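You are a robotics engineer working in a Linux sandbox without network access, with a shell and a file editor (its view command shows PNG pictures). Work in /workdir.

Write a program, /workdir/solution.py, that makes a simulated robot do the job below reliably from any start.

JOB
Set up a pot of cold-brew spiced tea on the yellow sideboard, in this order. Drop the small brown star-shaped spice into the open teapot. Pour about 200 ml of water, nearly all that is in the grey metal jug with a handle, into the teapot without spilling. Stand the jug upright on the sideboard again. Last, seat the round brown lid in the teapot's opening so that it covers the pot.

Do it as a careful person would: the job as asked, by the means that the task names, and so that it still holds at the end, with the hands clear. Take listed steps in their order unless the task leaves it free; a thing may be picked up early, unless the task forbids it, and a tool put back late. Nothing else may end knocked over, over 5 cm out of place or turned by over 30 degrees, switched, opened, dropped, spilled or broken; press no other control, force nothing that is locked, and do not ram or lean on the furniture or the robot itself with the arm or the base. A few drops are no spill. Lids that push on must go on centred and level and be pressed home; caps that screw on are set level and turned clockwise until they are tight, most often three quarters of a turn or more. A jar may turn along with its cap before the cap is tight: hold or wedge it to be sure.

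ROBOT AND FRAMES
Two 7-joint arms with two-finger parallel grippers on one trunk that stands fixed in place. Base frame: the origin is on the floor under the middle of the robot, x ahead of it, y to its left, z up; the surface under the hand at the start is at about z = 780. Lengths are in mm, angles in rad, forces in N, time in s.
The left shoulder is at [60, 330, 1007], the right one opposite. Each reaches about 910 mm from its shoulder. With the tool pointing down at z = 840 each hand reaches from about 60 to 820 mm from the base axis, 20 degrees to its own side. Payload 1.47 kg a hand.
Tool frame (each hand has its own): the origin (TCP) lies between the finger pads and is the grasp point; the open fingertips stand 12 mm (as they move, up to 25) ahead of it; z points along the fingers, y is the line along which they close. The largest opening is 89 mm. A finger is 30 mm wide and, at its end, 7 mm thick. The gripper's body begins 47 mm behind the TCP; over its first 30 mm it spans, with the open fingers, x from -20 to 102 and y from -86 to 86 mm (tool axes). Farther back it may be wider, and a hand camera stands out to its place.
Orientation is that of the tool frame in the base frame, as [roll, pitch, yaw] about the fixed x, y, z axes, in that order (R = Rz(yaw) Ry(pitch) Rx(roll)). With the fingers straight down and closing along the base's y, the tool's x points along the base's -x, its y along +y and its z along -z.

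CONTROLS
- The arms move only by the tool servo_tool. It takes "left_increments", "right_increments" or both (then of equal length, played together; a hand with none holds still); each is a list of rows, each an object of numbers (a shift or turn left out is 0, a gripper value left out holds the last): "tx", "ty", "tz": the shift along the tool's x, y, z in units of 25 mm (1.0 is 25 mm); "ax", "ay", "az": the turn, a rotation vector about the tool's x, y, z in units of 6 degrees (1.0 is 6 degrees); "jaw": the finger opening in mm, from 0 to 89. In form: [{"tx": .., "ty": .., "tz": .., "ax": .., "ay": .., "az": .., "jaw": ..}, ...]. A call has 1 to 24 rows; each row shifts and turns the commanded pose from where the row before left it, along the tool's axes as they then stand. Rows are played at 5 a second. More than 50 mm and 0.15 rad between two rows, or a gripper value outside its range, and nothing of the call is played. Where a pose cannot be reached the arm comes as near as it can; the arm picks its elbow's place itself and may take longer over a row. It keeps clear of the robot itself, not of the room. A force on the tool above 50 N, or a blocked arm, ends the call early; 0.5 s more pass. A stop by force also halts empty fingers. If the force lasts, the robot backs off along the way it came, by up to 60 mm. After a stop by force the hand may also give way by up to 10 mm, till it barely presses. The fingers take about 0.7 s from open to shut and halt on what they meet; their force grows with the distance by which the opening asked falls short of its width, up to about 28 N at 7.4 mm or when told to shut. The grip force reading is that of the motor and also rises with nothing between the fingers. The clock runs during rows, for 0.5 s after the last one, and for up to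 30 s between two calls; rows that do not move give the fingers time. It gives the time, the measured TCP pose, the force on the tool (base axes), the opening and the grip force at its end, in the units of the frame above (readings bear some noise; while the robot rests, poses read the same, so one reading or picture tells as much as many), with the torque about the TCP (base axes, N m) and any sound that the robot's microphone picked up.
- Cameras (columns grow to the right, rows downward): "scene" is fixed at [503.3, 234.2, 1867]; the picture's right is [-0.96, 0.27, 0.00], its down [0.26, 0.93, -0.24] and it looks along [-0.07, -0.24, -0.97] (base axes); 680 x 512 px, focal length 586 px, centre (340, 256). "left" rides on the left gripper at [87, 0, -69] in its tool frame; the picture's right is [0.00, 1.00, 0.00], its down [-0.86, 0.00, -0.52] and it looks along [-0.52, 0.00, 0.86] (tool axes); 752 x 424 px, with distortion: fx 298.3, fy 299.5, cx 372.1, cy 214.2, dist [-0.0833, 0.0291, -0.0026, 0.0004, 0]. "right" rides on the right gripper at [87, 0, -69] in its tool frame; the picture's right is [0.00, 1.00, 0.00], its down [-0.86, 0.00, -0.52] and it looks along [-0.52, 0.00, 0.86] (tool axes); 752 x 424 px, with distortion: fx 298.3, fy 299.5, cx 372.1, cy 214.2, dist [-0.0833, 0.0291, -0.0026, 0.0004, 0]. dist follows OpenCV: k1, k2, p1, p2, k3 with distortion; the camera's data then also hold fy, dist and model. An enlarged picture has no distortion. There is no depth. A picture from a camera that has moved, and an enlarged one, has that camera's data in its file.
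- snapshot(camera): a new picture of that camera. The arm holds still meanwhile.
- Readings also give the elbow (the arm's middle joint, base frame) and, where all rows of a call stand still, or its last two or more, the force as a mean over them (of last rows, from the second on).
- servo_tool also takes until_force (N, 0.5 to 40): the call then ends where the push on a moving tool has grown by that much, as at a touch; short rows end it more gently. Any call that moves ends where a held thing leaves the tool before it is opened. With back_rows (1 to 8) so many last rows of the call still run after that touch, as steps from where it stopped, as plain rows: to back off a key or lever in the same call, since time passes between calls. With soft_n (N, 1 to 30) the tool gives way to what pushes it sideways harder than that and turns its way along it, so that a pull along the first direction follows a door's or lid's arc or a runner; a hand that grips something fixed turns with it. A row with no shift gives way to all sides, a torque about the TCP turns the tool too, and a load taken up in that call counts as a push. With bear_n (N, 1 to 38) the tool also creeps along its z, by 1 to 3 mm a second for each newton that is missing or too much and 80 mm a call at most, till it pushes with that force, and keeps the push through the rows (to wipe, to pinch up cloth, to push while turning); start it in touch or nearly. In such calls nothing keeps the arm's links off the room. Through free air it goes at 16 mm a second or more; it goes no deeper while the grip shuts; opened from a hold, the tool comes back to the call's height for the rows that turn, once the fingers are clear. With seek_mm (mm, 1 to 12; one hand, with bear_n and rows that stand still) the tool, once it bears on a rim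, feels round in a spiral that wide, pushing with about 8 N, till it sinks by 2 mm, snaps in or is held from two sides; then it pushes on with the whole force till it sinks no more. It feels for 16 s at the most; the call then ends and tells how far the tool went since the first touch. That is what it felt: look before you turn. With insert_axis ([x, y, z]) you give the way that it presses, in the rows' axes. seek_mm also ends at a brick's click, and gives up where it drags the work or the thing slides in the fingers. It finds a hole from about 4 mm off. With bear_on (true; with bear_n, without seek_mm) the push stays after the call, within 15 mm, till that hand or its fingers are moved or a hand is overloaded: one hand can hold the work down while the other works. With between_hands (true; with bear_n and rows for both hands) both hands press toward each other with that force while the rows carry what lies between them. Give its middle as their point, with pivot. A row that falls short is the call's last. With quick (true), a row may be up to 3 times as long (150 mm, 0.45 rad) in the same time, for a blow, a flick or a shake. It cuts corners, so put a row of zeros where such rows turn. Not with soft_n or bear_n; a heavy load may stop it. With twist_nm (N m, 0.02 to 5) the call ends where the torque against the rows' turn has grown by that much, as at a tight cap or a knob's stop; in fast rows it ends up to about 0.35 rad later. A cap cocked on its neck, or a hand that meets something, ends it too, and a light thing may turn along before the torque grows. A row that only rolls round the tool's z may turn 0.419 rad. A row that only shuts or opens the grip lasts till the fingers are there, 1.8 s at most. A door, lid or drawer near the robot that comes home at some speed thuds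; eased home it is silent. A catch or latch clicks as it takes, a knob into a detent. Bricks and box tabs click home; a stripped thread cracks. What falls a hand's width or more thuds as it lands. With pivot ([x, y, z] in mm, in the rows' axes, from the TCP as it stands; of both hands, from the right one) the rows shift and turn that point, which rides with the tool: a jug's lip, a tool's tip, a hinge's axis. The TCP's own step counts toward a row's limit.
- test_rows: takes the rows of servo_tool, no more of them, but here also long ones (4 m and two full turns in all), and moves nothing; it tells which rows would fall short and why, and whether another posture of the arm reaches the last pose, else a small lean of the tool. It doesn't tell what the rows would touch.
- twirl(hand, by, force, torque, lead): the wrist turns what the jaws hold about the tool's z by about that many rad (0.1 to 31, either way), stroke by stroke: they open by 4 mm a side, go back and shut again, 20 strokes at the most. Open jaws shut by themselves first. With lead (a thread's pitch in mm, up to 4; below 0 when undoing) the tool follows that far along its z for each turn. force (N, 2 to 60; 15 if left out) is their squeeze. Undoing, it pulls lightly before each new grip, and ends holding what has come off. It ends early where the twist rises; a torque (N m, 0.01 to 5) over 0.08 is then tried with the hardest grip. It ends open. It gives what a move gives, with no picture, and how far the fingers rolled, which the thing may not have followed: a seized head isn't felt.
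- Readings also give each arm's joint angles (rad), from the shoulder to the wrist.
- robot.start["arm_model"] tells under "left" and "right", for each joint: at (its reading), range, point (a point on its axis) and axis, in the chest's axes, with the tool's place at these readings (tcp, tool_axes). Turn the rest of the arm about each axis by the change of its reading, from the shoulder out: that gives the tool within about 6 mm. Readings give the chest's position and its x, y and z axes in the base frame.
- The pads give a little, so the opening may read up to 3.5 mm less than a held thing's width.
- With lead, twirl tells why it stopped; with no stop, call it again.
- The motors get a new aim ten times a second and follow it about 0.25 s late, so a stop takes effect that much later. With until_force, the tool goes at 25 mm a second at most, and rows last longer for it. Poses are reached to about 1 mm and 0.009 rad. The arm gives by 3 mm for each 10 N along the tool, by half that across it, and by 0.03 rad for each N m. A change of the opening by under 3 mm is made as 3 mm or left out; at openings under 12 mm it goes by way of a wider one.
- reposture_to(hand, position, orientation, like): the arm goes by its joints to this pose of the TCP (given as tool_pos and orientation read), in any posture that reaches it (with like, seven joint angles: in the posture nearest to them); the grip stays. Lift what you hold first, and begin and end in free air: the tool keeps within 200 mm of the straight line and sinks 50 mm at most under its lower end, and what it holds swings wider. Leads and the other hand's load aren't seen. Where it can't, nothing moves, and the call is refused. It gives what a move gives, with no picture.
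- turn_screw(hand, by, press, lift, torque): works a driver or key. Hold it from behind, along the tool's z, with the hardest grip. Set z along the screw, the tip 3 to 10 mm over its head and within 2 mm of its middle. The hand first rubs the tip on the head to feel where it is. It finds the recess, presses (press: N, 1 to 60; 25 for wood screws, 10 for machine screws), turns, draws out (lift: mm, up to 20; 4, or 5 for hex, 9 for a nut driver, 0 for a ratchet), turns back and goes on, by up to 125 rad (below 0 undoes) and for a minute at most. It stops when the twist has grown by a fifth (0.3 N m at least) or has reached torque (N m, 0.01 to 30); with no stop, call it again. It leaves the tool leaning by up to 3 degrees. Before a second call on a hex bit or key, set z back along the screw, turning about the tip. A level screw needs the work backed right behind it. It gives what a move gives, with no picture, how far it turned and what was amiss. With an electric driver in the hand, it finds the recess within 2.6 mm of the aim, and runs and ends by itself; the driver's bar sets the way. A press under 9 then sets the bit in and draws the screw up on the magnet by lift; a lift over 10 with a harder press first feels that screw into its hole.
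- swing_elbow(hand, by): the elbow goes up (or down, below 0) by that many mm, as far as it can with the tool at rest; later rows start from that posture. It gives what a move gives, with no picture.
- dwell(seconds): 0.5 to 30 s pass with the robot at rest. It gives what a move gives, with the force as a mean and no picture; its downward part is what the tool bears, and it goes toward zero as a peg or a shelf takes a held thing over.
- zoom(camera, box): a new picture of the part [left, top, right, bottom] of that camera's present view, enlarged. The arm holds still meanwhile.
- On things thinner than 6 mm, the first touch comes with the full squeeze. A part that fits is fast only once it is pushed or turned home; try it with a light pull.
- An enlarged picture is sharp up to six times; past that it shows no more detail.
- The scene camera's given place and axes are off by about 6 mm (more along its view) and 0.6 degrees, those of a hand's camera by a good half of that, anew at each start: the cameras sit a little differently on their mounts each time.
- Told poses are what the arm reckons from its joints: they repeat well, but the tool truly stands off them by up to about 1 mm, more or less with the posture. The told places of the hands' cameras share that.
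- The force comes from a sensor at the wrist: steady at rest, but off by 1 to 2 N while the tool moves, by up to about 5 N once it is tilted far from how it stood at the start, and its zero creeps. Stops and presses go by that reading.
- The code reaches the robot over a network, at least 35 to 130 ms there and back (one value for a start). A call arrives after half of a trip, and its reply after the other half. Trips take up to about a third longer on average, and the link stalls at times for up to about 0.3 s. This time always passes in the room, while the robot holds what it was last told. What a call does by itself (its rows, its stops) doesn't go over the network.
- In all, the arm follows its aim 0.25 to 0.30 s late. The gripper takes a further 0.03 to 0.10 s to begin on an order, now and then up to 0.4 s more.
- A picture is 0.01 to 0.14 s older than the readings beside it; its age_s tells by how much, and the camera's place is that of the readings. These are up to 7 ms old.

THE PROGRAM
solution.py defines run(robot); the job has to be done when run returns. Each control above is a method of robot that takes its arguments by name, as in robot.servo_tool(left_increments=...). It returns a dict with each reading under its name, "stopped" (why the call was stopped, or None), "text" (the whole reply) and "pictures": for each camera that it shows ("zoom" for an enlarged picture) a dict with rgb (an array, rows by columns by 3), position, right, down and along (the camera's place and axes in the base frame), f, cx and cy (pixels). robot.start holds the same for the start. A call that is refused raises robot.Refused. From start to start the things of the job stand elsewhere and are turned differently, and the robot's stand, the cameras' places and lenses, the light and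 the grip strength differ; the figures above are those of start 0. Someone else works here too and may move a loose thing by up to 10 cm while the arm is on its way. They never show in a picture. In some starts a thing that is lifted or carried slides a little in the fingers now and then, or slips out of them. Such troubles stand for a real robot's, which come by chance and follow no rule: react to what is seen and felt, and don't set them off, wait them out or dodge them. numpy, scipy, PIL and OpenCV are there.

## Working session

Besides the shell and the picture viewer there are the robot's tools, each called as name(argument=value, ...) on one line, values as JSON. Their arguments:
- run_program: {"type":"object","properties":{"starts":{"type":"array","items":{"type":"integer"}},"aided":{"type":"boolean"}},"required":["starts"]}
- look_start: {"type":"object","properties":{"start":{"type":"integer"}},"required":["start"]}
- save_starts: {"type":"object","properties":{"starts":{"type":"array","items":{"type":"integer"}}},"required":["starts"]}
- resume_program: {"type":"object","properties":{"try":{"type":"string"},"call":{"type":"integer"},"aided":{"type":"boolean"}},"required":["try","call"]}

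Start 0 reads:
t: 0.0
left_tool_pos: [357.3, 161.8, 1232.2]
left_orientation: [-3.14, 0.0, 3.141]
left_contact_force: [0.0, 0.0, 0.0]
left_wrist_torque: [0.0, 0.0, 0.0]
left_grip_width: 88.7
left_gripper_force: 0.0
left_joint angles: [1.14, -0.351, -0.435, 1.569, -0.152, 1.888, -2.461]
left_elbow: [57.1, 390.0, 1297.9]
right_tool_pos: [381.0, -90.7, 1220.1]
right_orientation: [3.14, 0.002, 3.14]
right_contact_force: [0.0, 0.0, 0.0]
right_wrist_torque: [0.0, 0.0, 0.0]
right_grip_width: 88.7
right_gripper_force: 0.1
right_joint angles: [0.576, -0.136, 0.056, 1.449, 0.007, 1.826, -2.506]
right_elbow: [69.1, -320.8, 1303.9]
chest position: [-0.0, 0.0, 1007.0]
chest axes: [[1.0, -0.0002, 0.0], [0.0002, 1.0, 0.0], [0.0, 0.0, 1.0]]
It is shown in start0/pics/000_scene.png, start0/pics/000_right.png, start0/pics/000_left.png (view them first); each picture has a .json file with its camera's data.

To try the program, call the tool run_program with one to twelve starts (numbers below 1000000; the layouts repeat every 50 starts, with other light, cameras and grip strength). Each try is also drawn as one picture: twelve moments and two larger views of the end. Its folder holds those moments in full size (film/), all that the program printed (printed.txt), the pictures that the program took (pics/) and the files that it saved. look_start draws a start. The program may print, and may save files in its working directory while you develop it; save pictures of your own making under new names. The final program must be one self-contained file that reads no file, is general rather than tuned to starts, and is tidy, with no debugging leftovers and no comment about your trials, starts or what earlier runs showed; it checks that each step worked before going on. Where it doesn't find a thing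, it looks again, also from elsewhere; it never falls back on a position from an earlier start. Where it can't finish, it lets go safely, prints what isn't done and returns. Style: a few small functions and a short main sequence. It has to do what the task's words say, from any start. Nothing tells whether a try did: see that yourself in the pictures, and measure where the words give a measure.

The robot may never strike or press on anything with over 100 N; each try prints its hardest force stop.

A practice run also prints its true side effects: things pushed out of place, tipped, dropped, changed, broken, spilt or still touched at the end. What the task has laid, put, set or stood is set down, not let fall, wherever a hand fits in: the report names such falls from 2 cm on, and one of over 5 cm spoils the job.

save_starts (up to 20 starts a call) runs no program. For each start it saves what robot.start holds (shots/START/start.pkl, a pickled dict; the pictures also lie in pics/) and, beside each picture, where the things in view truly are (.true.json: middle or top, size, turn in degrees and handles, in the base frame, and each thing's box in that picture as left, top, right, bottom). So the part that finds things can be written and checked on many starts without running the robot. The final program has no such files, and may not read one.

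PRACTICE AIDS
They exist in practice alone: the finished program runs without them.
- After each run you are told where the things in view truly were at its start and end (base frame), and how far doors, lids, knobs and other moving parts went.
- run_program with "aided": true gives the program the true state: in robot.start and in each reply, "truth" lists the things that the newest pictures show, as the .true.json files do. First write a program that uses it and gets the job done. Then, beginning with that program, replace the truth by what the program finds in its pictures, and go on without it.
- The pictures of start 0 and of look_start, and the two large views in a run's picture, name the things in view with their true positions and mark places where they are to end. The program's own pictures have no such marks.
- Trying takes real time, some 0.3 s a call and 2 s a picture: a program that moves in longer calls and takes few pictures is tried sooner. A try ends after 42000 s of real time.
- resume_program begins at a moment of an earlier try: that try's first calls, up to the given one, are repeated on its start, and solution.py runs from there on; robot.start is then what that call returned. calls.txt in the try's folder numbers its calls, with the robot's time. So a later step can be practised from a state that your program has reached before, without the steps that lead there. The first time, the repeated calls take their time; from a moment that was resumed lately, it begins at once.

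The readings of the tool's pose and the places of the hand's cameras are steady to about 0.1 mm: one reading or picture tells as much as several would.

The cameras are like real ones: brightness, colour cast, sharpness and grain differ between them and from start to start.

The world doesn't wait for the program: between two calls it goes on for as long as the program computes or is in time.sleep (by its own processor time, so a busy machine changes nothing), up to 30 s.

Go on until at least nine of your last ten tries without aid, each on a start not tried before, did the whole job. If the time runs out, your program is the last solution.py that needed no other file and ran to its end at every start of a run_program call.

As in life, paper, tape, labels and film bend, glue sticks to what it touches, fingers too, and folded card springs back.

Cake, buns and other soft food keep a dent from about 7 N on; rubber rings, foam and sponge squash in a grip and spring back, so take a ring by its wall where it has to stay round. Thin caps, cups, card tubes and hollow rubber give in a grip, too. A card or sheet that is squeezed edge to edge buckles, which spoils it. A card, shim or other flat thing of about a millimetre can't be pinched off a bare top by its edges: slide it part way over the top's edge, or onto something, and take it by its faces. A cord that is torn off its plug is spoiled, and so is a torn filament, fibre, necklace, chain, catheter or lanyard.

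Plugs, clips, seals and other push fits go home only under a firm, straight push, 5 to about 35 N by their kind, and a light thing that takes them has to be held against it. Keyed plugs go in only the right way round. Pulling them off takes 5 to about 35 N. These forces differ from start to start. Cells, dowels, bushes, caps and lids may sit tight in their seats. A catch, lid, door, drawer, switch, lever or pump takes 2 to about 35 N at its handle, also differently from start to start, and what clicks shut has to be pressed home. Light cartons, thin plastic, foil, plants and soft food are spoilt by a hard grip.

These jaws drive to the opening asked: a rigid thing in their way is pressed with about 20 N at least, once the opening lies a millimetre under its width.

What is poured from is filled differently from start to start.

```bash
cd /workdir; ls -laR . | head -50; cat start0/pics/*.json; nproc; python3 -V
```

```text
.:
total 16
drwxr-xr-x  4 agent agent 4096 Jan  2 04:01 .
drwxr-xr-x 22 root  root  4096 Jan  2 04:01 ..
drwxr-xr-x  2 agent agent 4096 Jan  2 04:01 pics
drwxr-xr-x  3 agent agent 4096 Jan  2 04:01 start0

./pics:
total 8
drwxr-xr-x 2 agent agent 4096 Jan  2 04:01 .
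drwxr-xr-x 4 agent agent 4096 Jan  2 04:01 ..

./start0:
total 12
drwxr-xr-x 3 agent agent 4096 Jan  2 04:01 .
drwxr-xr-x 4 agent agent 4096 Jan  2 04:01 ..
drwxr-xr-x 2 agent agent 4096 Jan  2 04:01 pics

./start0/pics:
total 1424
drwxr-xr-x 2 agent agent   4096 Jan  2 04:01 .
drwxr-xr-x 3 agent agent   4096 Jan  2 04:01 ..
-rw-r--r-- 1 agent agent    268 Jan  1  1970 000_left.json
-rw-r--r-- 1 agent agent 406786 Jan  1  1970 000_left.png
-rw-r--r-- 1 agent agent    272 Jan  1  1970 000_right.json
-rw-r--r-- 1 agent agent 479316 Jan  1  1970 000_right.png
-rw-r--r-- 1 agent agent    196 Jan  1  1970 000_scene.json
-rw-r--r-- 1 agent agent 543441 Jan  1  1970 000_scene.png
{"position": [270.6, 161.1, 1301.7], "right": [0.0006, 1.0, -0.0011], "down": [0.856, 0.0, 0.5171], "along": [0.5171, -0.0012, -0.856], "f": 298.3, "cx": 372.1, "cy": 214.2, "fy": 299.5, "dist": [-0.0833, 0.0291, -0.0026, 0.0004, 0], "model": "radial", "age_s": 0.071}{"position": [294.6, -90.6, 1288.5], "right": [0.0017, 1.0, 0.0018], "down": [0.8552, -0.0024, 0.5184], "along": [0.5184, 0.0007, -0.8552], "f": 298.3, "cx": 372.1, "cy": 214.2, "fy": 299.5, "dist": [-0.0833, 0.0291, -0.0026, 0.0004, 0], "model": "radial", "age_s": 0.072}{"position": [503.3, 234.2, 1867.0], "right": [-0.9628, 0.2701, 0.0], "down": [0.2619, 0.9335, -0.2448], "along": [-0.0661, -0.2357, -0.9696], "f": 585.9, "cx": 340.0, "cy": 256.0, "age_s": 0.089}2
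Python 3.13.15
```

View /workdir/start0/pics/000_scene.png

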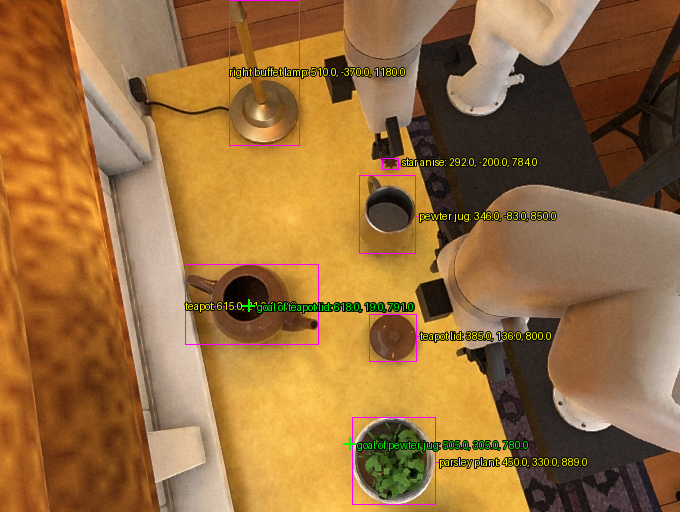

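View /workdir/start0/pics/000_right.png

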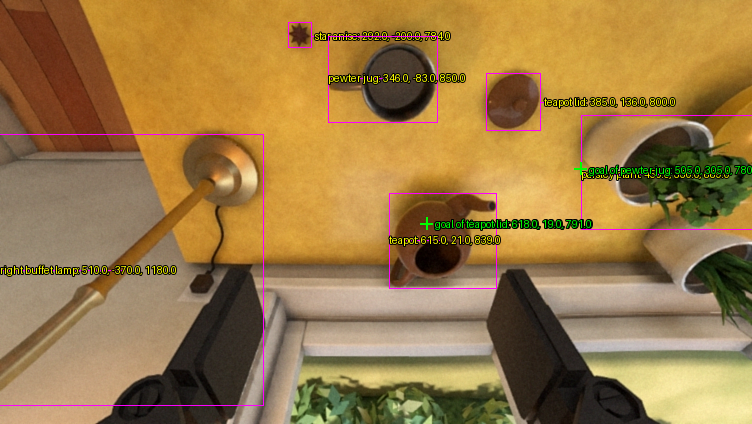

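View /workdir/start0/pics/000_left.png

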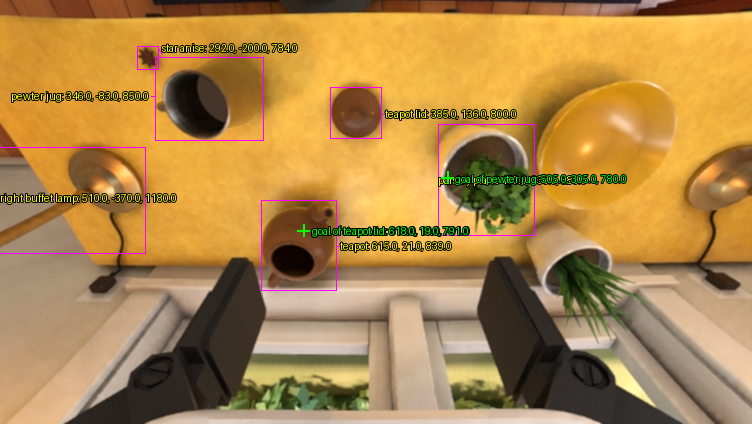

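save_starts(starts=[0,1,2,3,4,5,6,7,8,9,10,11,12,13,14,15,16,17,18,19])

```text
shots/0: start.pkl, pics/000_scene.true.json, pics/000_right.true.json, pics/000_left.true.json
shots/1: start.pkl, pics/000_scene.true.json, pics/000_right.true.json, pics/000_left.true.json
shots/2: start.pkl, pics/000_scene.true.json, pics/000_right.true.json, pics/000_left.true.json
shots/3: start.pkl, pics/000_scene.true.json, pics/000_right.true.json, pics/000_left.true.json
shots/4: start.pkl, pics/000_scene.true.json, pics/000_right.true.json, pics/000_left.true.json
shots/5: start.pkl, pics/000_scene.true.json, pics/000_right.true.json, pics/000_left.true.json
shots/6: start.pkl, pics/000_scene.true.json, pics/000_right.true.json, pics/000_left.true.json
shots/7: start.pkl, pics/000_scene.true.json, pics/000_right.true.json, pics/000_left.true.json
shots/8: start.pkl, pics/000_scene.true.json, pics/000_right.true.json, pics/000_left.true.json
shots/9: start.pkl, pics/000_scene.true.json, pics/000_right.true.json, pics/000_left.true.json
shots/10: start.pkl, pics/000_scene.true.json, pics/000_right.true.json, pics/000_left.true.json
shots/11: start.pkl, pics/000_scene.true.json, pics/000_right.true.json, pics/000_left.true.json
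shots/12: start.pkl, pics/000_scene.true.json, pics/000_right.true.json, pics/000_left.true.json
shots/13: start.pkl, pics/000_scene.true.json, pics/000_right.true.json, pics/000_left.true.json
shots/14: start.pkl, pics/000_scene.true.json, pics/000_right.true.json, pics/000_left.true.json
shots/15: start.pkl, pics/000_scene.true.json, pics/000_right.true.json, pics/000_left.true.json
shots/16: start.pkl, pics/000_scene.true.json, pics/000_right.true.json, pics/000_left.true.json
shots/17: start.pkl, pics/000_scene.true.json, pics/000_right.true.json, pics/000_left.true.json
shots/18: start.pkl, pics/000_scene.true.json, pics/000_right.true.json, pics/000_left.true.json
shots/19: start.pkl, pics/000_scene.true.json, pics/000_right.true.json, pics/000_left.true.json
```

```bash
cd /workdir; ls shots shots/0 shots/0/pics; cat shots/0/pics/*.true.json; python3 -c "
import pickle
d=pickle.load(open('shots/0/start.pkl','rb'))
for k,v in d.items():
    if k=='pictures':
        for c,p in v.items(): print(c,{a:(b if a!='rgb' else b.shape) for a,b in p.items()})
    else: print(k,v)
"
```

```text
shots:
0
1
10
11
12
13
14
15
16
17
18
19
2
3
4
5
6
7
8
9

shots/0:
pics
start.pkl

shots/0/pics:
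000_left.json
000_left.png
000_left.true.json
000_right.json
000_right.png
000_right.true.json
000_scene.json
000_scene.png
000_scene.true.json
{"time_s": 0.0, "things": [{"name": "star anise", "centre": [292.0, -200.0, 784.0], "size": [32.0, 32.0, 8.0], "yaw": 127.0, "tilt": 0, "foot_top_z": [780.0, 788.0], "box": [137, 46, 158, 69]}, {"name": "teapot", "centre": [615.0, 21.0, 839.0], "size": [253.0, 140.0, 119.0], "yaw": -36.0, "tilt": 0, "foot_top_z": [780.0, 899.0], "handles": [[713.0, -50.0, 848.0]], "box": [261, 200, 336, 290]}, {"name": "pewter jug", "centre": [346.0, -83.0, 850.0], "size": [143.0, 96.0, 141.0], "yaw": -85.0, "tilt": 0, "foot_top_z": [780.0, 921.0], "box": [155, 57, 263, 140]}, {"name": "yellow sideboard top", "top": [505.0, 305.0, 780.0], "size": [1580.0, 420.0], "yaw": -90.0}, {"name": "teapot lid", "centre": [385.0, 136.0, 800.0], "size": [86.0, 86.0, 40.0], "yaw": -70.0, "tilt": 0, "foot_top_z": [780.0, 820.0], "handles": [[385.0, 136.0, 816.0]], "box": [330, 87, 381, 138]}, {"name": "parsley plant", "centre": [450.0, 330.0, 889.0], "size": [130.0, 130.0, 218.0], "yaw": -90.0, "tilt": 0, "foot_top_z": [780.0, 998.0], "box": [438, 124, 534, 235]}, {"name": "right buffet lamp", "centre": [510.0, -370.0, 1180.0], "size": [270.0, 257.0, 800.0], "yaw": 180.0, "tilt": 0, "foot_top_z": [780.0, 1580.0], "box": [-10, 147, 145, 253]}]}{"time_s": 0.0, "things": [{"name": "star anise", "centre": [292.0, -200.0, 784.0], "size": [32.0, 32.0, 8.0], "yaw": 127.0, "tilt": 0, "foot_top_z": [780.0, 788.0], "box": [288, 22, 311, 47]}, {"name": "teapot", "centre": [615.0, 21.0, 839.0], "size": [253.0, 140.0, 119.0], "yaw": -36.0, "tilt": 0, "foot_top_z": [780.0, 899.0], "handles": [[713.0, -50.0, 848.0]], "box": [389, 193, 496, 288]}, {"name": "pewter jug", "centre":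 [346.0, -83.0, 850.0], "size": [143.0, 96.0, 141.0], "yaw": -85.0, "tilt": 0, "foot_top_z": [780.0, 921.0], "box": [328, 36, 437, 122]}, {"name": "yellow sideboard top", "top": [505.0, 305.0, 780.0], "size": [1580.0, 420.0], "yaw": -90.0}, {"name": "teapot lid", "centre": [385.0, 136.0, 800.0], "size": [86.0, 86.0, 40.0], "yaw": -70.0, "tilt": 0, "foot_top_z": [780.0, 820.0], "handles": [[385.0, 136.0, 816.0]], "box": [486, 73, 540, 130]}, {"name": "parsley plant", "centre": [450.0, 330.0, 889.0], "size": [130.0, 130.0, 218.0], "yaw": -90.0, "tilt": 0, "foot_top_z": [780.0, 998.0], "box": [581, 115, 756, 229]}, {"name": "right buffet lamp", "centre": [510.0, -370.0, 1180.0], "size": [270.0, 257.0, 800.0], "yaw": 180.0, "tilt": 0, "foot_top_z": [780.0, 1580.0], "box": [-14, 134, 263, 405]}]}{"time_s": 0.0, "things": [{"name": "star anise", "centre": [292.0, -200.0, 784.0], "size": [32.0, 32.0, 8.0], "yaw": 127.0, "tilt": 0, "foot_top_z": [780.0, 788.0], "box": [382, 158, 398, 169]}, {"name": "teapot", "centre": [615.0, 21.0, 839.0], "size": [253.0, 140.0, 119.0], "yaw": -36.0, "tilt": 0, "foot_top_z": [780.0, 899.0], "handles": [[713.0, -50.0, 848.0]], "box": [185, 264, 318, 344]}, {"name": "pewter jug", "centre": [346.0, -83.0, 850.0], "size": [143.0, 96.0, 141.0], "yaw": -85.0, "tilt": 0, "foot_top_z": [780.0, 921.0], "box": [359, 175, 415, 253]}, {"name": "yellow sideboard top", "top": [505.0, 305.0, 780.0], "size": [1580.0, 420.0], "yaw": -90.0}, {"name": "teapot lid", "centre": [385.0, 136.0, 800.0], "size": [86.0, 86.0, 40.0], "yaw": -70.0, "tilt": 0, "foot_top_z": [780.0, 820.0], "handles": [[385.0, 136.0, 816.0]], "box": [369, 314, 416, 361]}, {"name": "parsley plant", "centre": [450.0, 330.0, 889.0], "size": [130.0, 130.0, 218.0], "yaw": -90.0, "tilt": 0, "foot_top_z":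 [780.0, 998.0], "box": [352, 417, 435, 504]}, {"name": "right buffet lamp", "centre": [510.0, -370.0, 1180.0], "size": [270.0, 257.0, 800.0], "yaw": 180.0, "tilt": 0, "foot_top_z": [780.0, 1580.0], "box": [229, 0, 299, 145]}]}stopped None
text t: 0.0
left_tool_pos: [357.3, 161.8, 1232.2]
left_orientation: [-3.14, 0.0, 3.141]
left_contact_force: [0.0, 0.0, 0.0]
left_wrist_torque: [0.0, 0.0, 0.0]
left_grip_width: 88.7
left_gripper_force: 0.0
left_joint angles: [1.14, -0.351, -0.435, 1.569, -0.152, 1.888, -2.461]
left_elbow: [57.1, 390.0, 1297.9]
right_tool_pos: [381.0, -90.7, 1220.1]
right_orientation: [3.14, 0.002, 3.14]
right_contact_force: [0.0, 0.0, 0.0]
right_wrist_torque: [0.0, 0.0, 0.0]
right_grip_width: 88.7
right_gripper_force: 0.1
right_joint angles: [0.576, -0.136, 0.056, 1.449, 0.007, 1.826, -2.506]
right_elbow: [69.1, -320.8, 1303.9]
chest position: [-0.0, 0.0, 1007.0]
chest axes: [[1.0, -0.0002, 0.0], [0.0002, 1.0, 0.0], [0.0, 0.0, 1.0]]
t 0.0
left_tool_pos [357.3, 161.8, 1232.2]
left_orientation [-3.14, 0.0, 3.141]
left_contact_force [0.0, 0.0, 0.0]
left_wrist_torque [0.0, 0.0, 0.0]
left_grip_width 88.7
left_gripper_force 0.0
left_joint angles [1.14, -0.351, -0.435, 1.569, -0.152, 1.888, -2.461]
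left_elbow [57.1, 390.0, 1297.9]
right_tool_pos [381.0, -90.7, 1220.1]
right_orientation [3.14, 0.002, 3.14]
right_contact_force [0.0, 0.0, 0.0]
right_wrist_torque [0.0, 0.0, 0.0]
right_grip_width 88.7
right_gripper_force 0.1
right_joint angles [0.576, -0.136, 0.056, 1.449, 0.007, 1.826, -2.506]
right_elbow [69.1, -320.8, 1303.9]
chest position [-0.0, 0.0, 1007.0]
chest axes [[1.0, -0.0002, 0.0], [0.0002, 1.0, 0.0], [0.0, 0.0, 1.0]]
scene {'position': array([ 503.3,  234.2, 1867. ]), 'right': array([-0.9628,  0.2701,  0.    ]), 'down': array([ 0.2619,  0.9335, -0.2448]), 'along': array([-0.0661, -0.2357, -0.9696]), 'f': 585.9, 'cx': 340.0, 'cy': 256.0, 'age_s': 0.089, 'rgb': (512, 680, 3)}
right {'position': array([ 294.6,  -90.6, 1288.5]), 'right': array([0.0017, 1.    , 0.0018]), 'down': array([ 0.8552, -0.0024,  0.5184]), 'along': array([ 5.184e-01,  7.000e-04, -8.552e-01]), 'f': 298.3, 'cx': 372.1, 'cy': 214.2, 'fy': 299.5, 'dist': array([-0.0833,  0.0291, -0.0026,  0.0004,  0.    ]), 'model': 'radial', 'age_s': 0.072, 'rgb': (424, 752, 3)}
left {'position': array([ 270.6,  161.1, 1301.7]), 'right': array([ 6.0e-04,  1.0e+00, -1.1e-03]), 'down': array([0.856 , 0.    , 0.5171]), 'along': array([ 0.5171, -0.0012, -0.856 ]), 'f': 298.3, 'cx': 372.1, 'cy': 214.2, 'fy': 299.5, 'dist': array([-0.0833,  0.0291, -0.0026,  0.0004,  0.    ]), 'model': 'radial', 'age_s': 0.071, 'rgb': (424, 752, 3)}
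arm_model {'left': {'at': [1.13987, -0.35133, -0.43441, 1.56835, -0.15202, 1.88932, -2.46091], 'range': [[-3.05433, 3.05433], [-2.02458, 2.05949], [-3.05433, 3.05433], [-0.05236, 3.15905], [-3.05433, 3.05433], [-1.65806, 3.10669], [-3.05433, 3.05433]], 'point': [[60.0, 330.0, 0.0], [60.0, 330.0, 0.0], [17.9, 421.6, 275.1], [56.6, 390.2, 291.5], [298.1, 210.0, 471.9], [298.1, 210.0, 471.9], [357.2, 162.0, 375.0]], 'axis': [[0.0, 0.0, -1.0], [0.9086, 0.4177, 0.0], [0.1437, -0.3127, -0.9389], [0.6591, 0.738, -0.1448], [-0.7378, 0.5972, -0.3145], [0.6294, 0.7771, -0.0011], [-0.0005, 0.0017, 1.0]], 'slides': [False, False, False, False, False, False, False], 'tcp': [357.2, 161.7, 225.2], 'tool_axes': [[-1.0, 0.0001, -0.0005], [0.0001, 1.0, -0.0017], [0.0005, -0.0017, -1.0]]}, 'right': {'at': [0.57578, -0.13561, 0.05672, 1.44862, 0.00768, 1.82596, -2.50664], 'range': [[-3.05433, 3.05433], [-2.02458, 2.05949], [-3.05433, 3.05433], [-0.05236, 3.15905], [-3.05433, 3.05433], [-1.65806, 3.10669], [-3.05433, 3.05433]], 'point': [[60.0, -330.0, 0.0], [60.0, -330.0, 0.0], [26.8, -351.6, 290.3], [68.7, -320.8, 297.4], [319.3, -135.8, 459.6], [319.3, -135.8, 459.6], [380.7, -90.7, 362.8]], 'axis': [[0.0, 0.0, 1.0], [-0.5444, 0.8388, 0.0], [-0.1135, -0.0736, 0.9908], [-0.5906, 0.8069, -0.0077], [0.7792, 0.5727, 0.2547], [-0.5922, 0.8058, -0.0003], [0.0021, 0.0012, -1.0]], 'slides': [False, False, False, False, False, False, False], 'tcp': [381.0, -90.5, 213.0], 'tool_axes': [[-1.0, 0.0012, -0.0021], [0.0012, 1.0, 0.0012], [0.0021, 0.0012, -1.0]]}}
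```

save_starts(starts=[20,21,22,23,24,25,26,27,28,29])

```text
shots/20: start.pkl, pics/000_scene.true.json, pics/000_right.true.json, pics/000_left.true.json
shots/21: start.pkl, pics/000_scene.true.json, pics/000_right.true.json, pics/000_left.true.json
shots/22: start.pkl, pics/000_scene.true.json, pics/000_right.true.json, pics/000_left.true.json
shots/23: start.pkl, pics/000_scene.true.json, pics/000_right.true.json, pics/000_left.true.json
shots/24: start.pkl, pics/000_scene.true.json, pics/000_right.true.json, pics/000_left.true.json
shots/25: start.pkl, pics/000_scene.true.json, pics/000_right.true.json, pics/000_left.true.json
shots/26: start.pkl, pics/000_scene.true.json, pics/000_right.true.json, pics/000_left.true.json
shots/27: start.pkl, pics/000_scene.true.json, pics/000_right.true.json, pics/000_left.true.json
shots/28: start.pkl, pics/000_scene.true.json, pics/000_right.true.json, pics/000_left.true.json
shots/29: start.pkl, pics/000_scene.true.json, pics/000_right.true.json, pics/000_left.true.json
```

```bash
cd /workdir; cat > /tmp/sum.py <<'E'
import json,pickle,glob,os
import numpy as np
for s in sorted(int(os.path.basename(p)) for p in glob.glob('shots/*')):
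    T={}
    for c in ['scene','left','right']:
        for t in json.load(open(f'shots/{s}/pics/000_{c}.true.json'))['things']:
            T.setdefault(t['name'],t); T[t['name']].setdefault('seen','');T[t['name']]['seen']+=c[0]
    d=pickle.load(open(f'shots/{s}/start.pkl','rb'))
    print('==',s,'L',d['left_tool_pos'],'R',d['right_tool_pos'],'scene',d['scene']['position'], d['chest position'])
    for n,t in T.items():
        print('   ',n,t.get('centre',t.get('top')),t['size'],t['yaw'],t.get('handles',''),t['seen'])
E
python3 /tmp/sum.py
```

```text
Traceback (most recent call last):
  File "/tmp/sum.py", line 9, in <module>
    print('==',s,'L',d['left_tool_pos'],'R',d['right_tool_pos'],'scene',d['scene']['position'], d['chest position'])
                                                                        ~^^^^^^^^^
KeyError: 'scene'
```

```bash
cd /workdir; sed -i "s/d\['scene'\]/d['pictures']['scene']/" /tmp/sum.py; python3 /tmp/sum.py > /tmp/sum.txt; grep '==' /tmp/sum.txt | cut -c1-130; for n in 'star anise' 'teapot \[' 'jug' 'lid' 'sideboard'; do grep "$n" /tmp/sum.txt | cut -c1-110; done; grep -v -E '==|star anise|teapot|jug|sideboard' /tmp/sum.txt | sort | uniq -c | cut -c1-110 | awk 'NR%4==0'
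```

```text
== 0 L [357.3, 161.8, 1232.2] R [381.0, -90.7, 1220.1] scene [ 503.3  234.2 1867. ] [-0.0, 0.0, 1007.0]
== 1 L [342.2, 190.6, 1191.0] R [376.5, -107.5, 1198.4] scene [ 576.1  332.  1808.2] [-0.1, 0.1, 1007.2]
== 2 L [332.1, 207.6, 1203.7] R [377.0, -105.2, 1159.4] scene [ 508.7  372.2 1795.8] [-0.1, 0.1, 1007.1]
== 3 L [322.1, 223.4, 1186.9] R [381.3, -87.1, 1208.2] scene [ 395.4  190.1 1811.3] [0.0, -0.1, 1007.0]
== 4 L [338.2, 197.1, 1230.2] R [374.6, -113.9, 1220.9] scene [ 432.    76.5 1776.6] [-0.1, 0.1, 1007.1]
== 5 L [343.1, 189.1, 1181.3] R [373.1, -119.5, 1195.0] scene [ 454.9  199.5 1793.9] [0.0, 0.1, 1007.1]
== 6 L [369.0, 131.0, 1156.7] R [365.5, -141.1, 1171.2] scene [ 484.6 -307.5 1757.6] [-0.1, 0.0, 1006.9]
== 7 L [337.3, 199.2, 1192.1] R [386.0, -67.6, 1167.9] scene [ 508.7  189.  1802.3] [-0.0, -0.1, 1006.9]
== 8 L [348.5, 178.4, 1137.9] R [367.6, -136.3, 1225.4] scene [ 296.5   37.6 1835.4] [-0.1, -0.1, 1007.1]
== 9 L [362.0, 150.1, 1174.0] R [373.8, -116.5, 1197.2] scene [ 527.6  -89.3 1805.7] [-0.0, -0.0, 1007.1]
== 10 L [347.5, 180.7, 1187.2] R [364.5, -143.2, 1169.9] scene [  44.1   33.2 1799. ] [-0.1, 0.0, 1007.1]
== 11 L [334.1, 204.0, 1226.2] R [381.5, -87.9, 1228.8] scene [  19.8 -110.  1772.2] [0.2, -0.2, 1007.0]
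== 12 L [344.7, 185.9, 1211.0] R [360.6, -152.6, 1159.9] scene [ 314.    20.6 1814.3] [0.1, 0.1, 1007.0]
== 13 L [342.9, 189.3, 1166.9] R [368.1, -134.1, 1161.3] scene [ 591.7  160.  1778.9] [0.1, 0.1, 1007.1]
== 14 L [370.2, 278.0, 1133.6] R [319.5, -27.6, 1149.6] scene [ 455.7   97.  1796.4] [-0.1, -0.0, 1007.0]
== 15 L [368.2, 133.0, 1165.3] R [362.7, -148.8, 1153.7] scene [ 117.6   -8.4 1850.4] [-0.2, 0.1, 1007.0]
== 16 L [322.2, 222.8, 1176.5] R [374.3, -114.4, 1208.8] scene [ 586.9  185.9 1836.3] [0.1, -0.0, 1007.0]
== 17 L [354.9, 165.6, 1197.6] R [361.2, -151.2, 1131.8] scene [ 143.5  114.8 1750.4] [-0.1, -0.0, 1006.9]
== 18 L [316.7, 230.8, 1219.8] R [383.4, -81.0, 1196.5] scene [ 519.7  324.7 1789.7] [-0.1, 0.1, 1006.9]
== 19 L [344.4, 186.5, 1184.3] R [381.5, -90.1, 1212.1] scene [ 550.3  -44.2 1821.8] [-0.1, 0.1, 1007.0]
== 20 L [354.5, 166.0, 1171.9] R [371.3, -124.3, 1181.9] scene [ 450.5   39.3 1808.6] [0.0, 0.2, 1006.8]
== 21 L [318.9, 227.4, 1201.8] R [458.5, -67.7, 1195.1] scene [ 199.7  -30.4 1802.2] [-0.1, -0.1, 1007.1]
== 22 L [308.1, 242.6, 1202.8] R [318.7, -32.4, 1140.1] scene [ 381.2  -46.1 1782.3] [-0.1, 0.2, 1006.9]
== 23 L [345.3, 184.5, 1194.3] R [370.7, -125.5, 1220.1] scene [ 582.  -147.2 1777.6] [0.0, -0.0, 1006.9]
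== 24 L [326.1, 216.2, 1169.2] R [317.7, -40.1, 1169.5] scene [ 488.5 -200.6 1779.4] [0.1, -0.0, 1007.1]
== 25 L [347.5, 180.3, 1168.5] R [372.3, -121.5, 1233.8] scene [ 279.4  -10.4 1852.1] [0.0, -0.1, 1006.9]
== 26 L [351.6, 172.4, 1127.7] R [368.4, -133.1, 1167.6] scene [ 499.   321.6 1788.7] [-0.1, 0.0, 1007.1]
== 27 L [322.0, 221.6, 1203.2] R [381.7, -88.2, 1223.8] scene [ 410.4  -40.1 1833.4] [-0.1, -0.2, 1007.0]
== 28 L [319.3, 227.0, 1184.5] R [318.9, -31.6, 1158.6] scene [ 479.6  101.8 1839.1] [0.1, 0.2, 1007.0]
== 29 L [415.8, 202.7, 1138.2] R [456.7, -72.7, 1147.5] scene [ 222.8   82.  1747.5] [0.0, -0.0, 1007.1]
    star anise [292.0, -200.0, 784.0] [32.0, 32.0, 8.0] 127.0  slr
    star anise [373.0, 99.0, 784.0] [32.0, 32.0, 8.0] -48.0  slr
    star anise [517.0, -95.0, 784.0] [32.0, 32.0, 8.0] -179.0  slr
    star anise [355.0, -88.0, 784.0] [32.0, 32.0, 8.0] 170.0  slr
    star anise [312.0, 20.0, 784.0] [32.0, 32.0, 8.0] -61.0  slr
    star anise [439.0, -138.0, 784.0] [32.0, 32.0, 8.0] 23.0  slr
    star anise [510.0, 22.0, 784.0] [32.0, 32.0, 8.0] 17.0  slr
    star anise [306.0, -23.0, 784.0] [32.0, 32.0, 8.0] 43.0  slr
    star anise [493.0, -118.0, 784.0] [32.0, 32.0, 8.0] -81.0  slr
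    star anise [363.0, -162.0, 784.0] [32.0, 32.0, 8.0] -158.0  slr
    star anise [255.0, 126.0, 784.0] [32.0, 32.0, 8.0] 25.0  slr
    star anise [326.0, -30.0, 784.0] [32.0, 32.0, 8.0] -143.0  slr
    star anise [339.0, -101.0, 784.0] [32.0, 32.0, 8.0] 118.0  slr
    star anise [370.0, 14.0, 784.0] [32.0, 32.0, 8.0] 79.0  slr
    star anise [297.0, 235.0, 784.0] [32.0, 32.0, 8.0] -29.0  slr
    star anise [311.0, -16.0, 784.0] [32.0, 32.0, 8.0] 168.0  slr
    star anise [447.0, 179.0, 784.0] [32.0, 32.0, 8.0] 98.0  slr
    star anise [394.0, 182.0, 784.0] [32.0, 32.0, 8.0] -12.0  slr
    star anise [455.0, 259.0, 784.0] [32.0, 32.0, 8.0] -45.0  slr
    star anise [478.0, -83.0, 784.0] [32.0, 32.0, 8.0] 100.0  slr
    star anise [361.0, -28.0, 784.0] [32.0, 32.0, 8.0] -123.0  slr
    star anise [288.0, 33.0, 784.0] [32.0, 32.0, 8.0] 90.0  slr
    star anise [334.0, 97.0, 784.0] [32.0, 32.0, 8.0] 122.0  slr
    star anise [340.0, -38.0, 784.0] [32.0, 32.0, 8.0] -105.0  slr
    star anise [378.0, 225.0, 784.0] [32.0, 32.0, 8.0] -69.0  slr
    star anise [263.0, 44.0, 784.0] [32.0, 32.0, 8.0] -175.0  slr
    star anise [338.0, -53.0, 784.0] [32.0, 32.0, 8.0] 88.0  slr
    star anise [457.0, -44.0, 784.0] [32.0, 32.0, 8.0] 80.0  slr
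    star anise [303.0, -90.0, 784.0] [32.0, 32.0, 8.0] 106.0  slr
    star anise [394.0, 222.0, 784.0] [32.0, 32.0, 8.0] -72.0  slr
    teapot [615.0, 21.0, 839.0] [253.0, 140.0, 119.0] -36.0 [[713.0, -50.0, 848.0]] slr
    teapot [664.0, 71.0, 839.0] [253.0, 140.0, 119.0] -48.0 [[745.0, -19.0, 848.0]] slr
    teapot [593.0, 95.0, 839.0] [253.0, 140.0, 119.0] -153.0 [[486.0, 39.0, 848.0]] slr
    teapot [506.0, 70.0, 839.0] [253.0, 140.0, 119.0] 0.0 [[627.0, 70.0, 848.0]] slr
    teapot [506.0, -30.0, 839.0] [253.0, 140.0, 119.0] 0.0 [[627.0, -30.0, 848.0]] slr
    teapot [423.0, 33.0, 839.0] [253.0, 140.0, 119.0] 179.0 [[302.0, 36.0, 848.0]] slr
    teapot [597.0, -139.0, 839.0] [253.0, 140.0, 119.0] 169.0 [[479.0, -115.0, 848.0]] slr
    teapot [575.0, 36.0, 839.0] [253.0, 140.0, 119.0] 11.0 [[694.0, 59.0, 848.0]] slr
    teapot [598.0, 101.0, 839.0] [253.0, 140.0, 119.0] -15.0 [[714.0, 69.0, 848.0]] slr
    teapot [563.0, 48.0, 839.0] [253.0, 140.0, 119.0] -68.0 [[609.0, -63.0, 848.0]] slr
    teapot [569.0, -84.0, 839.0] [253.0, 140.0, 119.0] 58.0 [[633.0, 18.0, 848.0]] slr
    teapot [500.0, 73.0, 839.0] [253.0, 140.0, 119.0] -90.0 [[501.0, -47.0, 848.0]] slr
    teapot [623.0, 34.0, 839.0] [253.0, 140.0, 119.0] 14.0 [[740.0, 63.0, 848.0]] slr
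    teapot [524.0, 64.0, 839.0] [253.0, 140.0, 119.0] 94.0 [[515.0, 185.0, 848.0]] slr
    teapot [506.0, 70.0, 839.0] [253.0, 140.0, 119.0] 0.0 [[627.0, 70.0, 848.0]] slr
    teapot [587.0, -72.0, 839.0] [253.0, 140.0, 119.0] -128.0 [[514.0, -168.0, 848.0]] slr
    teapot [645.0, 33.0, 839.0] [253.0, 140.0, 119.0] -15.0 [[761.0, 2.0, 848.0]] slr
    teapot [496.0, -74.0, 839.0] [253.0, 140.0, 119.0] -90.0 [[497.0, -194.0, 848.0]] slr
    teapot [574.0, 42.0, 839.0] [253.0, 140.0, 119.0] 41.0 [[666.0, 121.0, 848.0]] slr
    teapot [550.0, 116.0, 839.0] [253.0, 140.0, 119.0] 40.0 [[643.0, 193.0, 848.0]] slr
    teapot [576.0, 30.0, 839.0] [253.0, 140.0, 119.0] 94.0 [[567.0, 151.0, 848.0]] slr
    teapot [569.0, 83.0, 839.0] [253.0, 140.0, 119.0] 105.0 [[538.0, 199.0, 848.0]] slr
    teapot [568.0, 99.0, 839.0] [253.0, 140.0, 119.0] -82.0 [[584.0, -20.0, 848.0]] slr
    teapot [613.0, 98.0, 839.0] [253.0, 140.0, 119.0] 171.0 [[493.0, 116.0, 848.0]] slr
    teapot [573.0, 26.0, 839.0] [253.0, 140.0, 119.0] -125.0 [[503.0, -73.0, 848.0]] slr
    teapot [516.0, 10.0, 839.0] [253.0, 140.0, 119.0] -161.0 [[402.0, -30.0, 848.0]] slr
    teapot [641.0, 6.0, 839.0] [253.0, 140.0, 119.0] 68.0 [[685.0, 118.0, 848.0]] slr
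    teapot [627.0, -3.0, 839.0] [253.0, 140.0, 119.0] 134.0 [[542.0, 84.0, 848.0]] slr
    teapot [593.0, 107.0, 839.0] [253.0, 140.0, 119.0] 79.0 [[617.0, 226.0, 848.0]] slr
    teapot [559.0, 26.0, 839.0] [253.0, 140.0, 119.0] 85.0 [[569.0, 147.0, 848.0]] slr
    pewter jug [346.0, -83.0, 850.0] [143.0, 96.0, 141.0] -85.0  slr
    pewter jug [396.0, -115.0, 850.0] [143.0, 96.0, 141.0] 174.0  slr
    pewter jug [356.0, -159.0, 850.0] [143.0, 96.0, 141.0] 177.0  slr
    pewter jug [495.0, -74.0, 850.0] [143.0, 96.0, 141.0] 7.0  slr
    pewter jug [434.0, -176.0, 850.0] [143.0, 96.0, 141.0] 12.0  slr
    pewter jug [316.0, -121.0, 850.0] [143.0, 96.0, 141.0] -173.0  slr
    pewter jug [355.0, -178.0, 850.0] [143.0, 96.0, 141.0] -2.0  slr
    pewter jug [400.0, -181.0, 850.0] [143.0, 96.0, 141.0] -90.0  slr
    pewter jug [292.0, -255.0, 850.0] [143.0, 96.0, 141.0] 80.0  slr
    pewter jug [450.0, -181.0, 850.0] [143.0, 96.0, 141.0] -90.0  slr
    pewter jug [237.0, -285.0, 850.0] [143.0, 96.0, 141.0] -84.0  slr
    pewter jug [400.0, -231.0, 850.0] [143.0, 96.0, 141.0] -90.0  slr
    pewter jug [539.0, -193.0, 850.0] [143.0, 96.0, 141.0] 8.0  slr
    pewter jug [563.0, -160.0, 850.0] [143.0, 96.0, 141.0] 177.0  slr
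    pewter jug [485.0, -99.0, 850.0] [143.0, 96.0, 141.0] -98.0  slr
    pewter jug [298.0, -133.0, 850.0] [143.0, 96.0, 141.0] 173.0  slr
    pewter jug [504.0, -154.0, 850.0] [143.0, 96.0, 141.0] 169.0  slr
    pewter jug [270.0, -138.0, 850.0] [143.0, 96.0, 141.0] -82.0  slr
    pewter jug [346.0, -42.0, 850.0] [143.0, 96.0, 141.0] 5.0  slr
    pewter jug [295.0, -240.0, 850.0] [143.0, 96.0, 141.0] -88.0  slr
    pewter jug [537.0, -193.0, 850.0] [143.0, 96.0, 141.0] 5.0  slr
    pewter jug [313.0, -97.0, 850.0] [143.0, 96.0, 141.0] -157.0  slr
    pewter jug [456.0, -156.0, 850.0] [143.0, 96.0, 141.0] 19.0  slr
    pewter jug [436.0, -208.0, 850.0] [143.0, 96.0, 141.0] -179.0  slr
    pewter jug [315.0, -63.0, 850.0] [143.0, 96.0, 141.0] 146.0  slr
    pewter jug [236.0, -265.0, 850.0] [143.0, 96.0, 141.0] -100.0  slr
    pewter jug [302.0, -150.0, 850.0] [143.0, 96.0, 141.0] -174.0  slr
    pewter jug [388.0, 77.0, 850.0] [143.0, 96.0, 141.0] -179.0  slr
    pewter jug [491.0, -107.0, 850.0] [143.0, 96.0, 141.0] 168.0  slr
    pewter jug [341.0, -149.0, 850.0] [143.0, 96.0, 141.0] 34.0  slr
    teapot lid [385.0, 136.0, 800.0] [86.0, 86.0, 40.0] -70.0 [[385.0, 136.0, 816.0]] slr
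    teapot lid [336.0, 225.0, 800.0] [86.0, 86.0, 40.0] -151.0 [[336.0, 225.0, 816.0]] slr
    teapot lid [289.0, 238.0, 800.0] [86.0, 86.0, 40.0] 153.0 [[289.0, 238.0, 816.0]] slr
    teapot lid [425.0, 242.0, 800.0] [86.0, 86.0, 40.0] 7.0 [[425.0, 242.0, 816.0]] slr
    teapot lid [538.0, 103.0, 800.0] [86.0, 86.0, 40.0] 79.0 [[538.0, 103.0, 816.0]] slr
    teapot lid [318.0, 301.0, 800.0] [86.0, 86.0, 40.0] 85.0 [[318.0, 301.0, 816.0]] slr
    teapot lid [372.0, 140.0, 800.0] [86.0, 86.0, 40.0] -164.0 [[372.0, 140.0, 816.0]] slr
    teapot lid [413.0, 220.0, 800.0] [86.0, 86.0, 40.0] 100.0 [[413.0, 220.0, 816.0]] slr
    teapot lid [389.0, -33.0, 800.0] [86.0, 86.0, 40.0] -113.0 [[389.0, -33.0, 816.0]] slr
    teapot lid [352.0, 106.0, 800.0] [86.0, 86.0, 40.0] 57.0 [[352.0, 106.0, 816.0]] slr
    teapot lid [374.0, 142.0, 800.0] [86.0, 86.0, 40.0] -8.0 [[374.0, 142.0, 816.0]] slr
    teapot lid [293.0, 102.0, 800.0] [86.0, 86.0, 40.0] 82.0 [[293.0, 102.0, 816.0]] slr
    teapot lid [337.0, 142.0, 800.0] [86.0, 86.0, 40.0] 17.0 [[337.0, 142.0, 816.0]] slr
    teapot lid [371.0, 146.0, 800.0] [86.0, 86.0, 40.0] 9.0 [[371.0, 146.0, 816.0]] slr
    teapot lid [553.0, 235.0, 800.0] [86.0, 86.0, 40.0] -152.0 [[553.0, 235.0, 816.0]] slr
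    teapot lid [374.0, 149.0, 800.0] [86.0, 86.0, 40.0] -22.0 [[374.0, 149.0, 816.0]] slr
    teapot lid [348.0, 283.0, 800.0] [86.0, 86.0, 40.0] 106.0 [[348.0, 283.0, 816.0]] slr
    teapot lid [246.0, 118.0, 800.0] [86.0, 86.0, 40.0] -16.0 [[246.0, 118.0, 816.0]] slr
    teapot lid [360.0, 169.0, 800.0] [86.0, 86.0, 40.0] 97.0 [[360.0, 169.0, 816.0]] slr
    teapot lid [304.0, 78.0, 800.0] [86.0, 86.0, 40.0] -153.0 [[304.0, 78.0, 816.0]] slr
    teapot lid [353.0, 59.0, 800.0] [86.0, 86.0, 40.0] -8.0 [[353.0, 59.0, 816.0]] slr
    teapot lid [391.0, 103.0, 800.0] [86.0, 86.0, 40.0] -169.0 [[391.0, 103.0, 816.0]] slr
    teapot lid [310.0, 205.0, 800.0] [86.0, 86.0, 40.0] -140.0 [[310.0, 205.0, 816.0]] slr
    teapot lid [357.0, 174.0, 800.0] [86.0, 86.0, 40.0] 98.0 [[357.0, 174.0, 816.0]] slr
    teapot lid [312.0, 333.0, 800.0] [86.0, 86.0, 40.0] 176.0 [[312.0, 333.0, 816.0]] slr
    teapot lid [238.0, 206.0, 800.0] [86.0, 86.0, 40.0] 35.0 [[238.0, 206.0, 816.0]] slr
    teapot lid [460.0, 129.0, 800.0] [86.0, 86.0, 40.0] 88.0 [[460.0, 129.0, 816.0]] slr
    teapot lid [309.0, 214.0, 800.0] [86.0, 86.0, 40.0] 122.0 [[309.0, 214.0, 816.0]] slr
    teapot lid [320.0, 213.0, 800.0] [86.0, 86.0, 40.0] -104.0 [[320.0, 213.0, 816.0]] slr
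    teapot lid [313.0, 12.0, 800.0] [86.0, 86.0, 40.0] 139.0 [[313.0, 12.0, 816.0]] slr
    yellow sideboard top [505.0, 305.0, 780.0] [1580.0, 420.0] -90.0  slr
    yellow sideboard top [555.0, 355.0, 780.0] [1580.0, 420.0] -90.0  slr
    yellow sideboard top [505.0, 305.0, 780.0] [1580.0, 420.0] -90.0  slr
    yellow sideboard top [505.0, 355.0, 780.0] [1580.0, 420.0] -90.0  slr
    yellow sideboard top [505.0, 255.0, 780.0] [1580.0, 420.0] -90.0  slr
    yellow sideboard top [505.0, 305.0, 780.0] [1580.0, 420.0] -90.0  slr
    yellow sideboard top [505.0, 255.0, 780.0] [1580.0, 420.0] -90.0  slr
    yellow sideboard top [505.0, 355.0, 780.0] [1580.0, 420.0] -90.0  slr
    yellow sideboard top [505.0, 305.0, 780.0] [1580.0, 420.0] -90.0  slr
    yellow sideboard top [555.0, 355.0, 780.0] [1580.0, 420.0] -90.0  slr
    yellow sideboard top [455.0, 255.0, 780.0] [1580.0, 420.0] -90.0  slr
    yellow sideboard top [505.0, 305.0, 780.0] [1580.0, 420.0] -90.0  slr
    yellow sideboard top [555.0, 255.0, 780.0] [1580.0, 420.0] -90.0  slr
    yellow sideboard top [555.0, 255.0, 780.0] [1580.0, 420.0] -90.0  slr
    yellow sideboard top [505.0, 355.0, 780.0] [1580.0, 420.0] -90.0  slr
    yellow sideboard top [455.0, 305.0, 780.0] [1580.0, 420.0] -90.0  slr
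    yellow sideboard top [555.0, 305.0, 780.0] [1580.0, 420.0] -90.0  slr
    yellow sideboard top [455.0, 255.0, 780.0] [1580.0, 420.0] -90.0  slr
    yellow sideboard top [505.0, 355.0, 780.0] [1580.0, 420.0] -90.0  slr
    yellow sideboard top [505.0, 305.0, 780.0] [1580.0, 420.0] -90.0  slr
    yellow sideboard top [505.0, 255.0, 780.0] [1580.0, 420.0] -90.0  slr
    yellow sideboard top [455.0, 355.0, 780.0] [1580.0, 420.0] -90.0  slr
    yellow sideboard top [505.0, 305.0, 780.0] [1580.0, 420.0] -90.0  slr
    yellow sideboard top [555.0, 255.0, 780.0] [1580.0, 420.0] -90.0  slr
    yellow sideboard top [505.0, 305.0, 780.0] [1580.0, 420.0] -90.0  slr
    yellow sideboard top [455.0, 255.0, 780.0] [1580.0, 420.0] -90.0  slr
    yellow sideboard top [505.0, 255.0, 780.0] [1580.0, 420.0] -90.0  slr
    yellow sideboard top [505.0, 355.0, 780.0] [1580.0, 420.0] -90.0  slr
    yellow sideboard top [505.0, 355.0, 780.0] [1580.0, 420.0] -90.0  slr
    yellow sideboard top [455.0, 305.0, 780.0] [1580.0, 420.0] -90.0  slr
      4     parsley plant [450.0, 280.0, 889.0] [130.0, 130.0, 218.0] -90.0  slr
      1     parsley plant [500.0, 330.0, 889.0] [130.0, 130.0, 218.0] -90.0  slr
      3     right buffet lamp [460.0, -420.0, 1180.0] [270.0, 257.0, 800.0] 180.0  slr
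      2     right buffet lamp [510.0, -420.0, 1180.0] [270.0, 257.0, 800.0] 180.0  slr
      2     right buffet lamp [560.0, -420.0, 1180.0] [270.0, 257.0, 800.0] 180.0  slr
```

```bash
cd /workdir; mkdir -p dev; cat > dev/mont.py <<'E'
import sys,pickle,numpy as np,cv2
from PIL import Image
cam=sys.argv[1]; ss=[int(a) for a in sys.argv[3:]]
ims=[]
for s in ss:
    d=pickle.load(open(f'shots/{s}/start.pkl','rb'))
    im=d['pictures'][cam]['rgb'].copy()
    cv2.putText(im,str(s),(5,25),0,0.9,(0,255,0),2)
    ims.append(im)
n=3
while len(ims)%n: ims.append(np.zeros_like(ims[0]))
Image.fromarray(np.vstack([np.hstack(ims[i:i+n]) for i in range(0,len(ims),n)])).save(sys.argv[2])
E
python3 dev/mont.py scene /tmp/m1.png 1 2 3 4 5 6 8 10 11; python3 dev/mont.py right /tmp/m2.png 1 2 3 4 5 6 8 10 11
```

```text
(no output)
```

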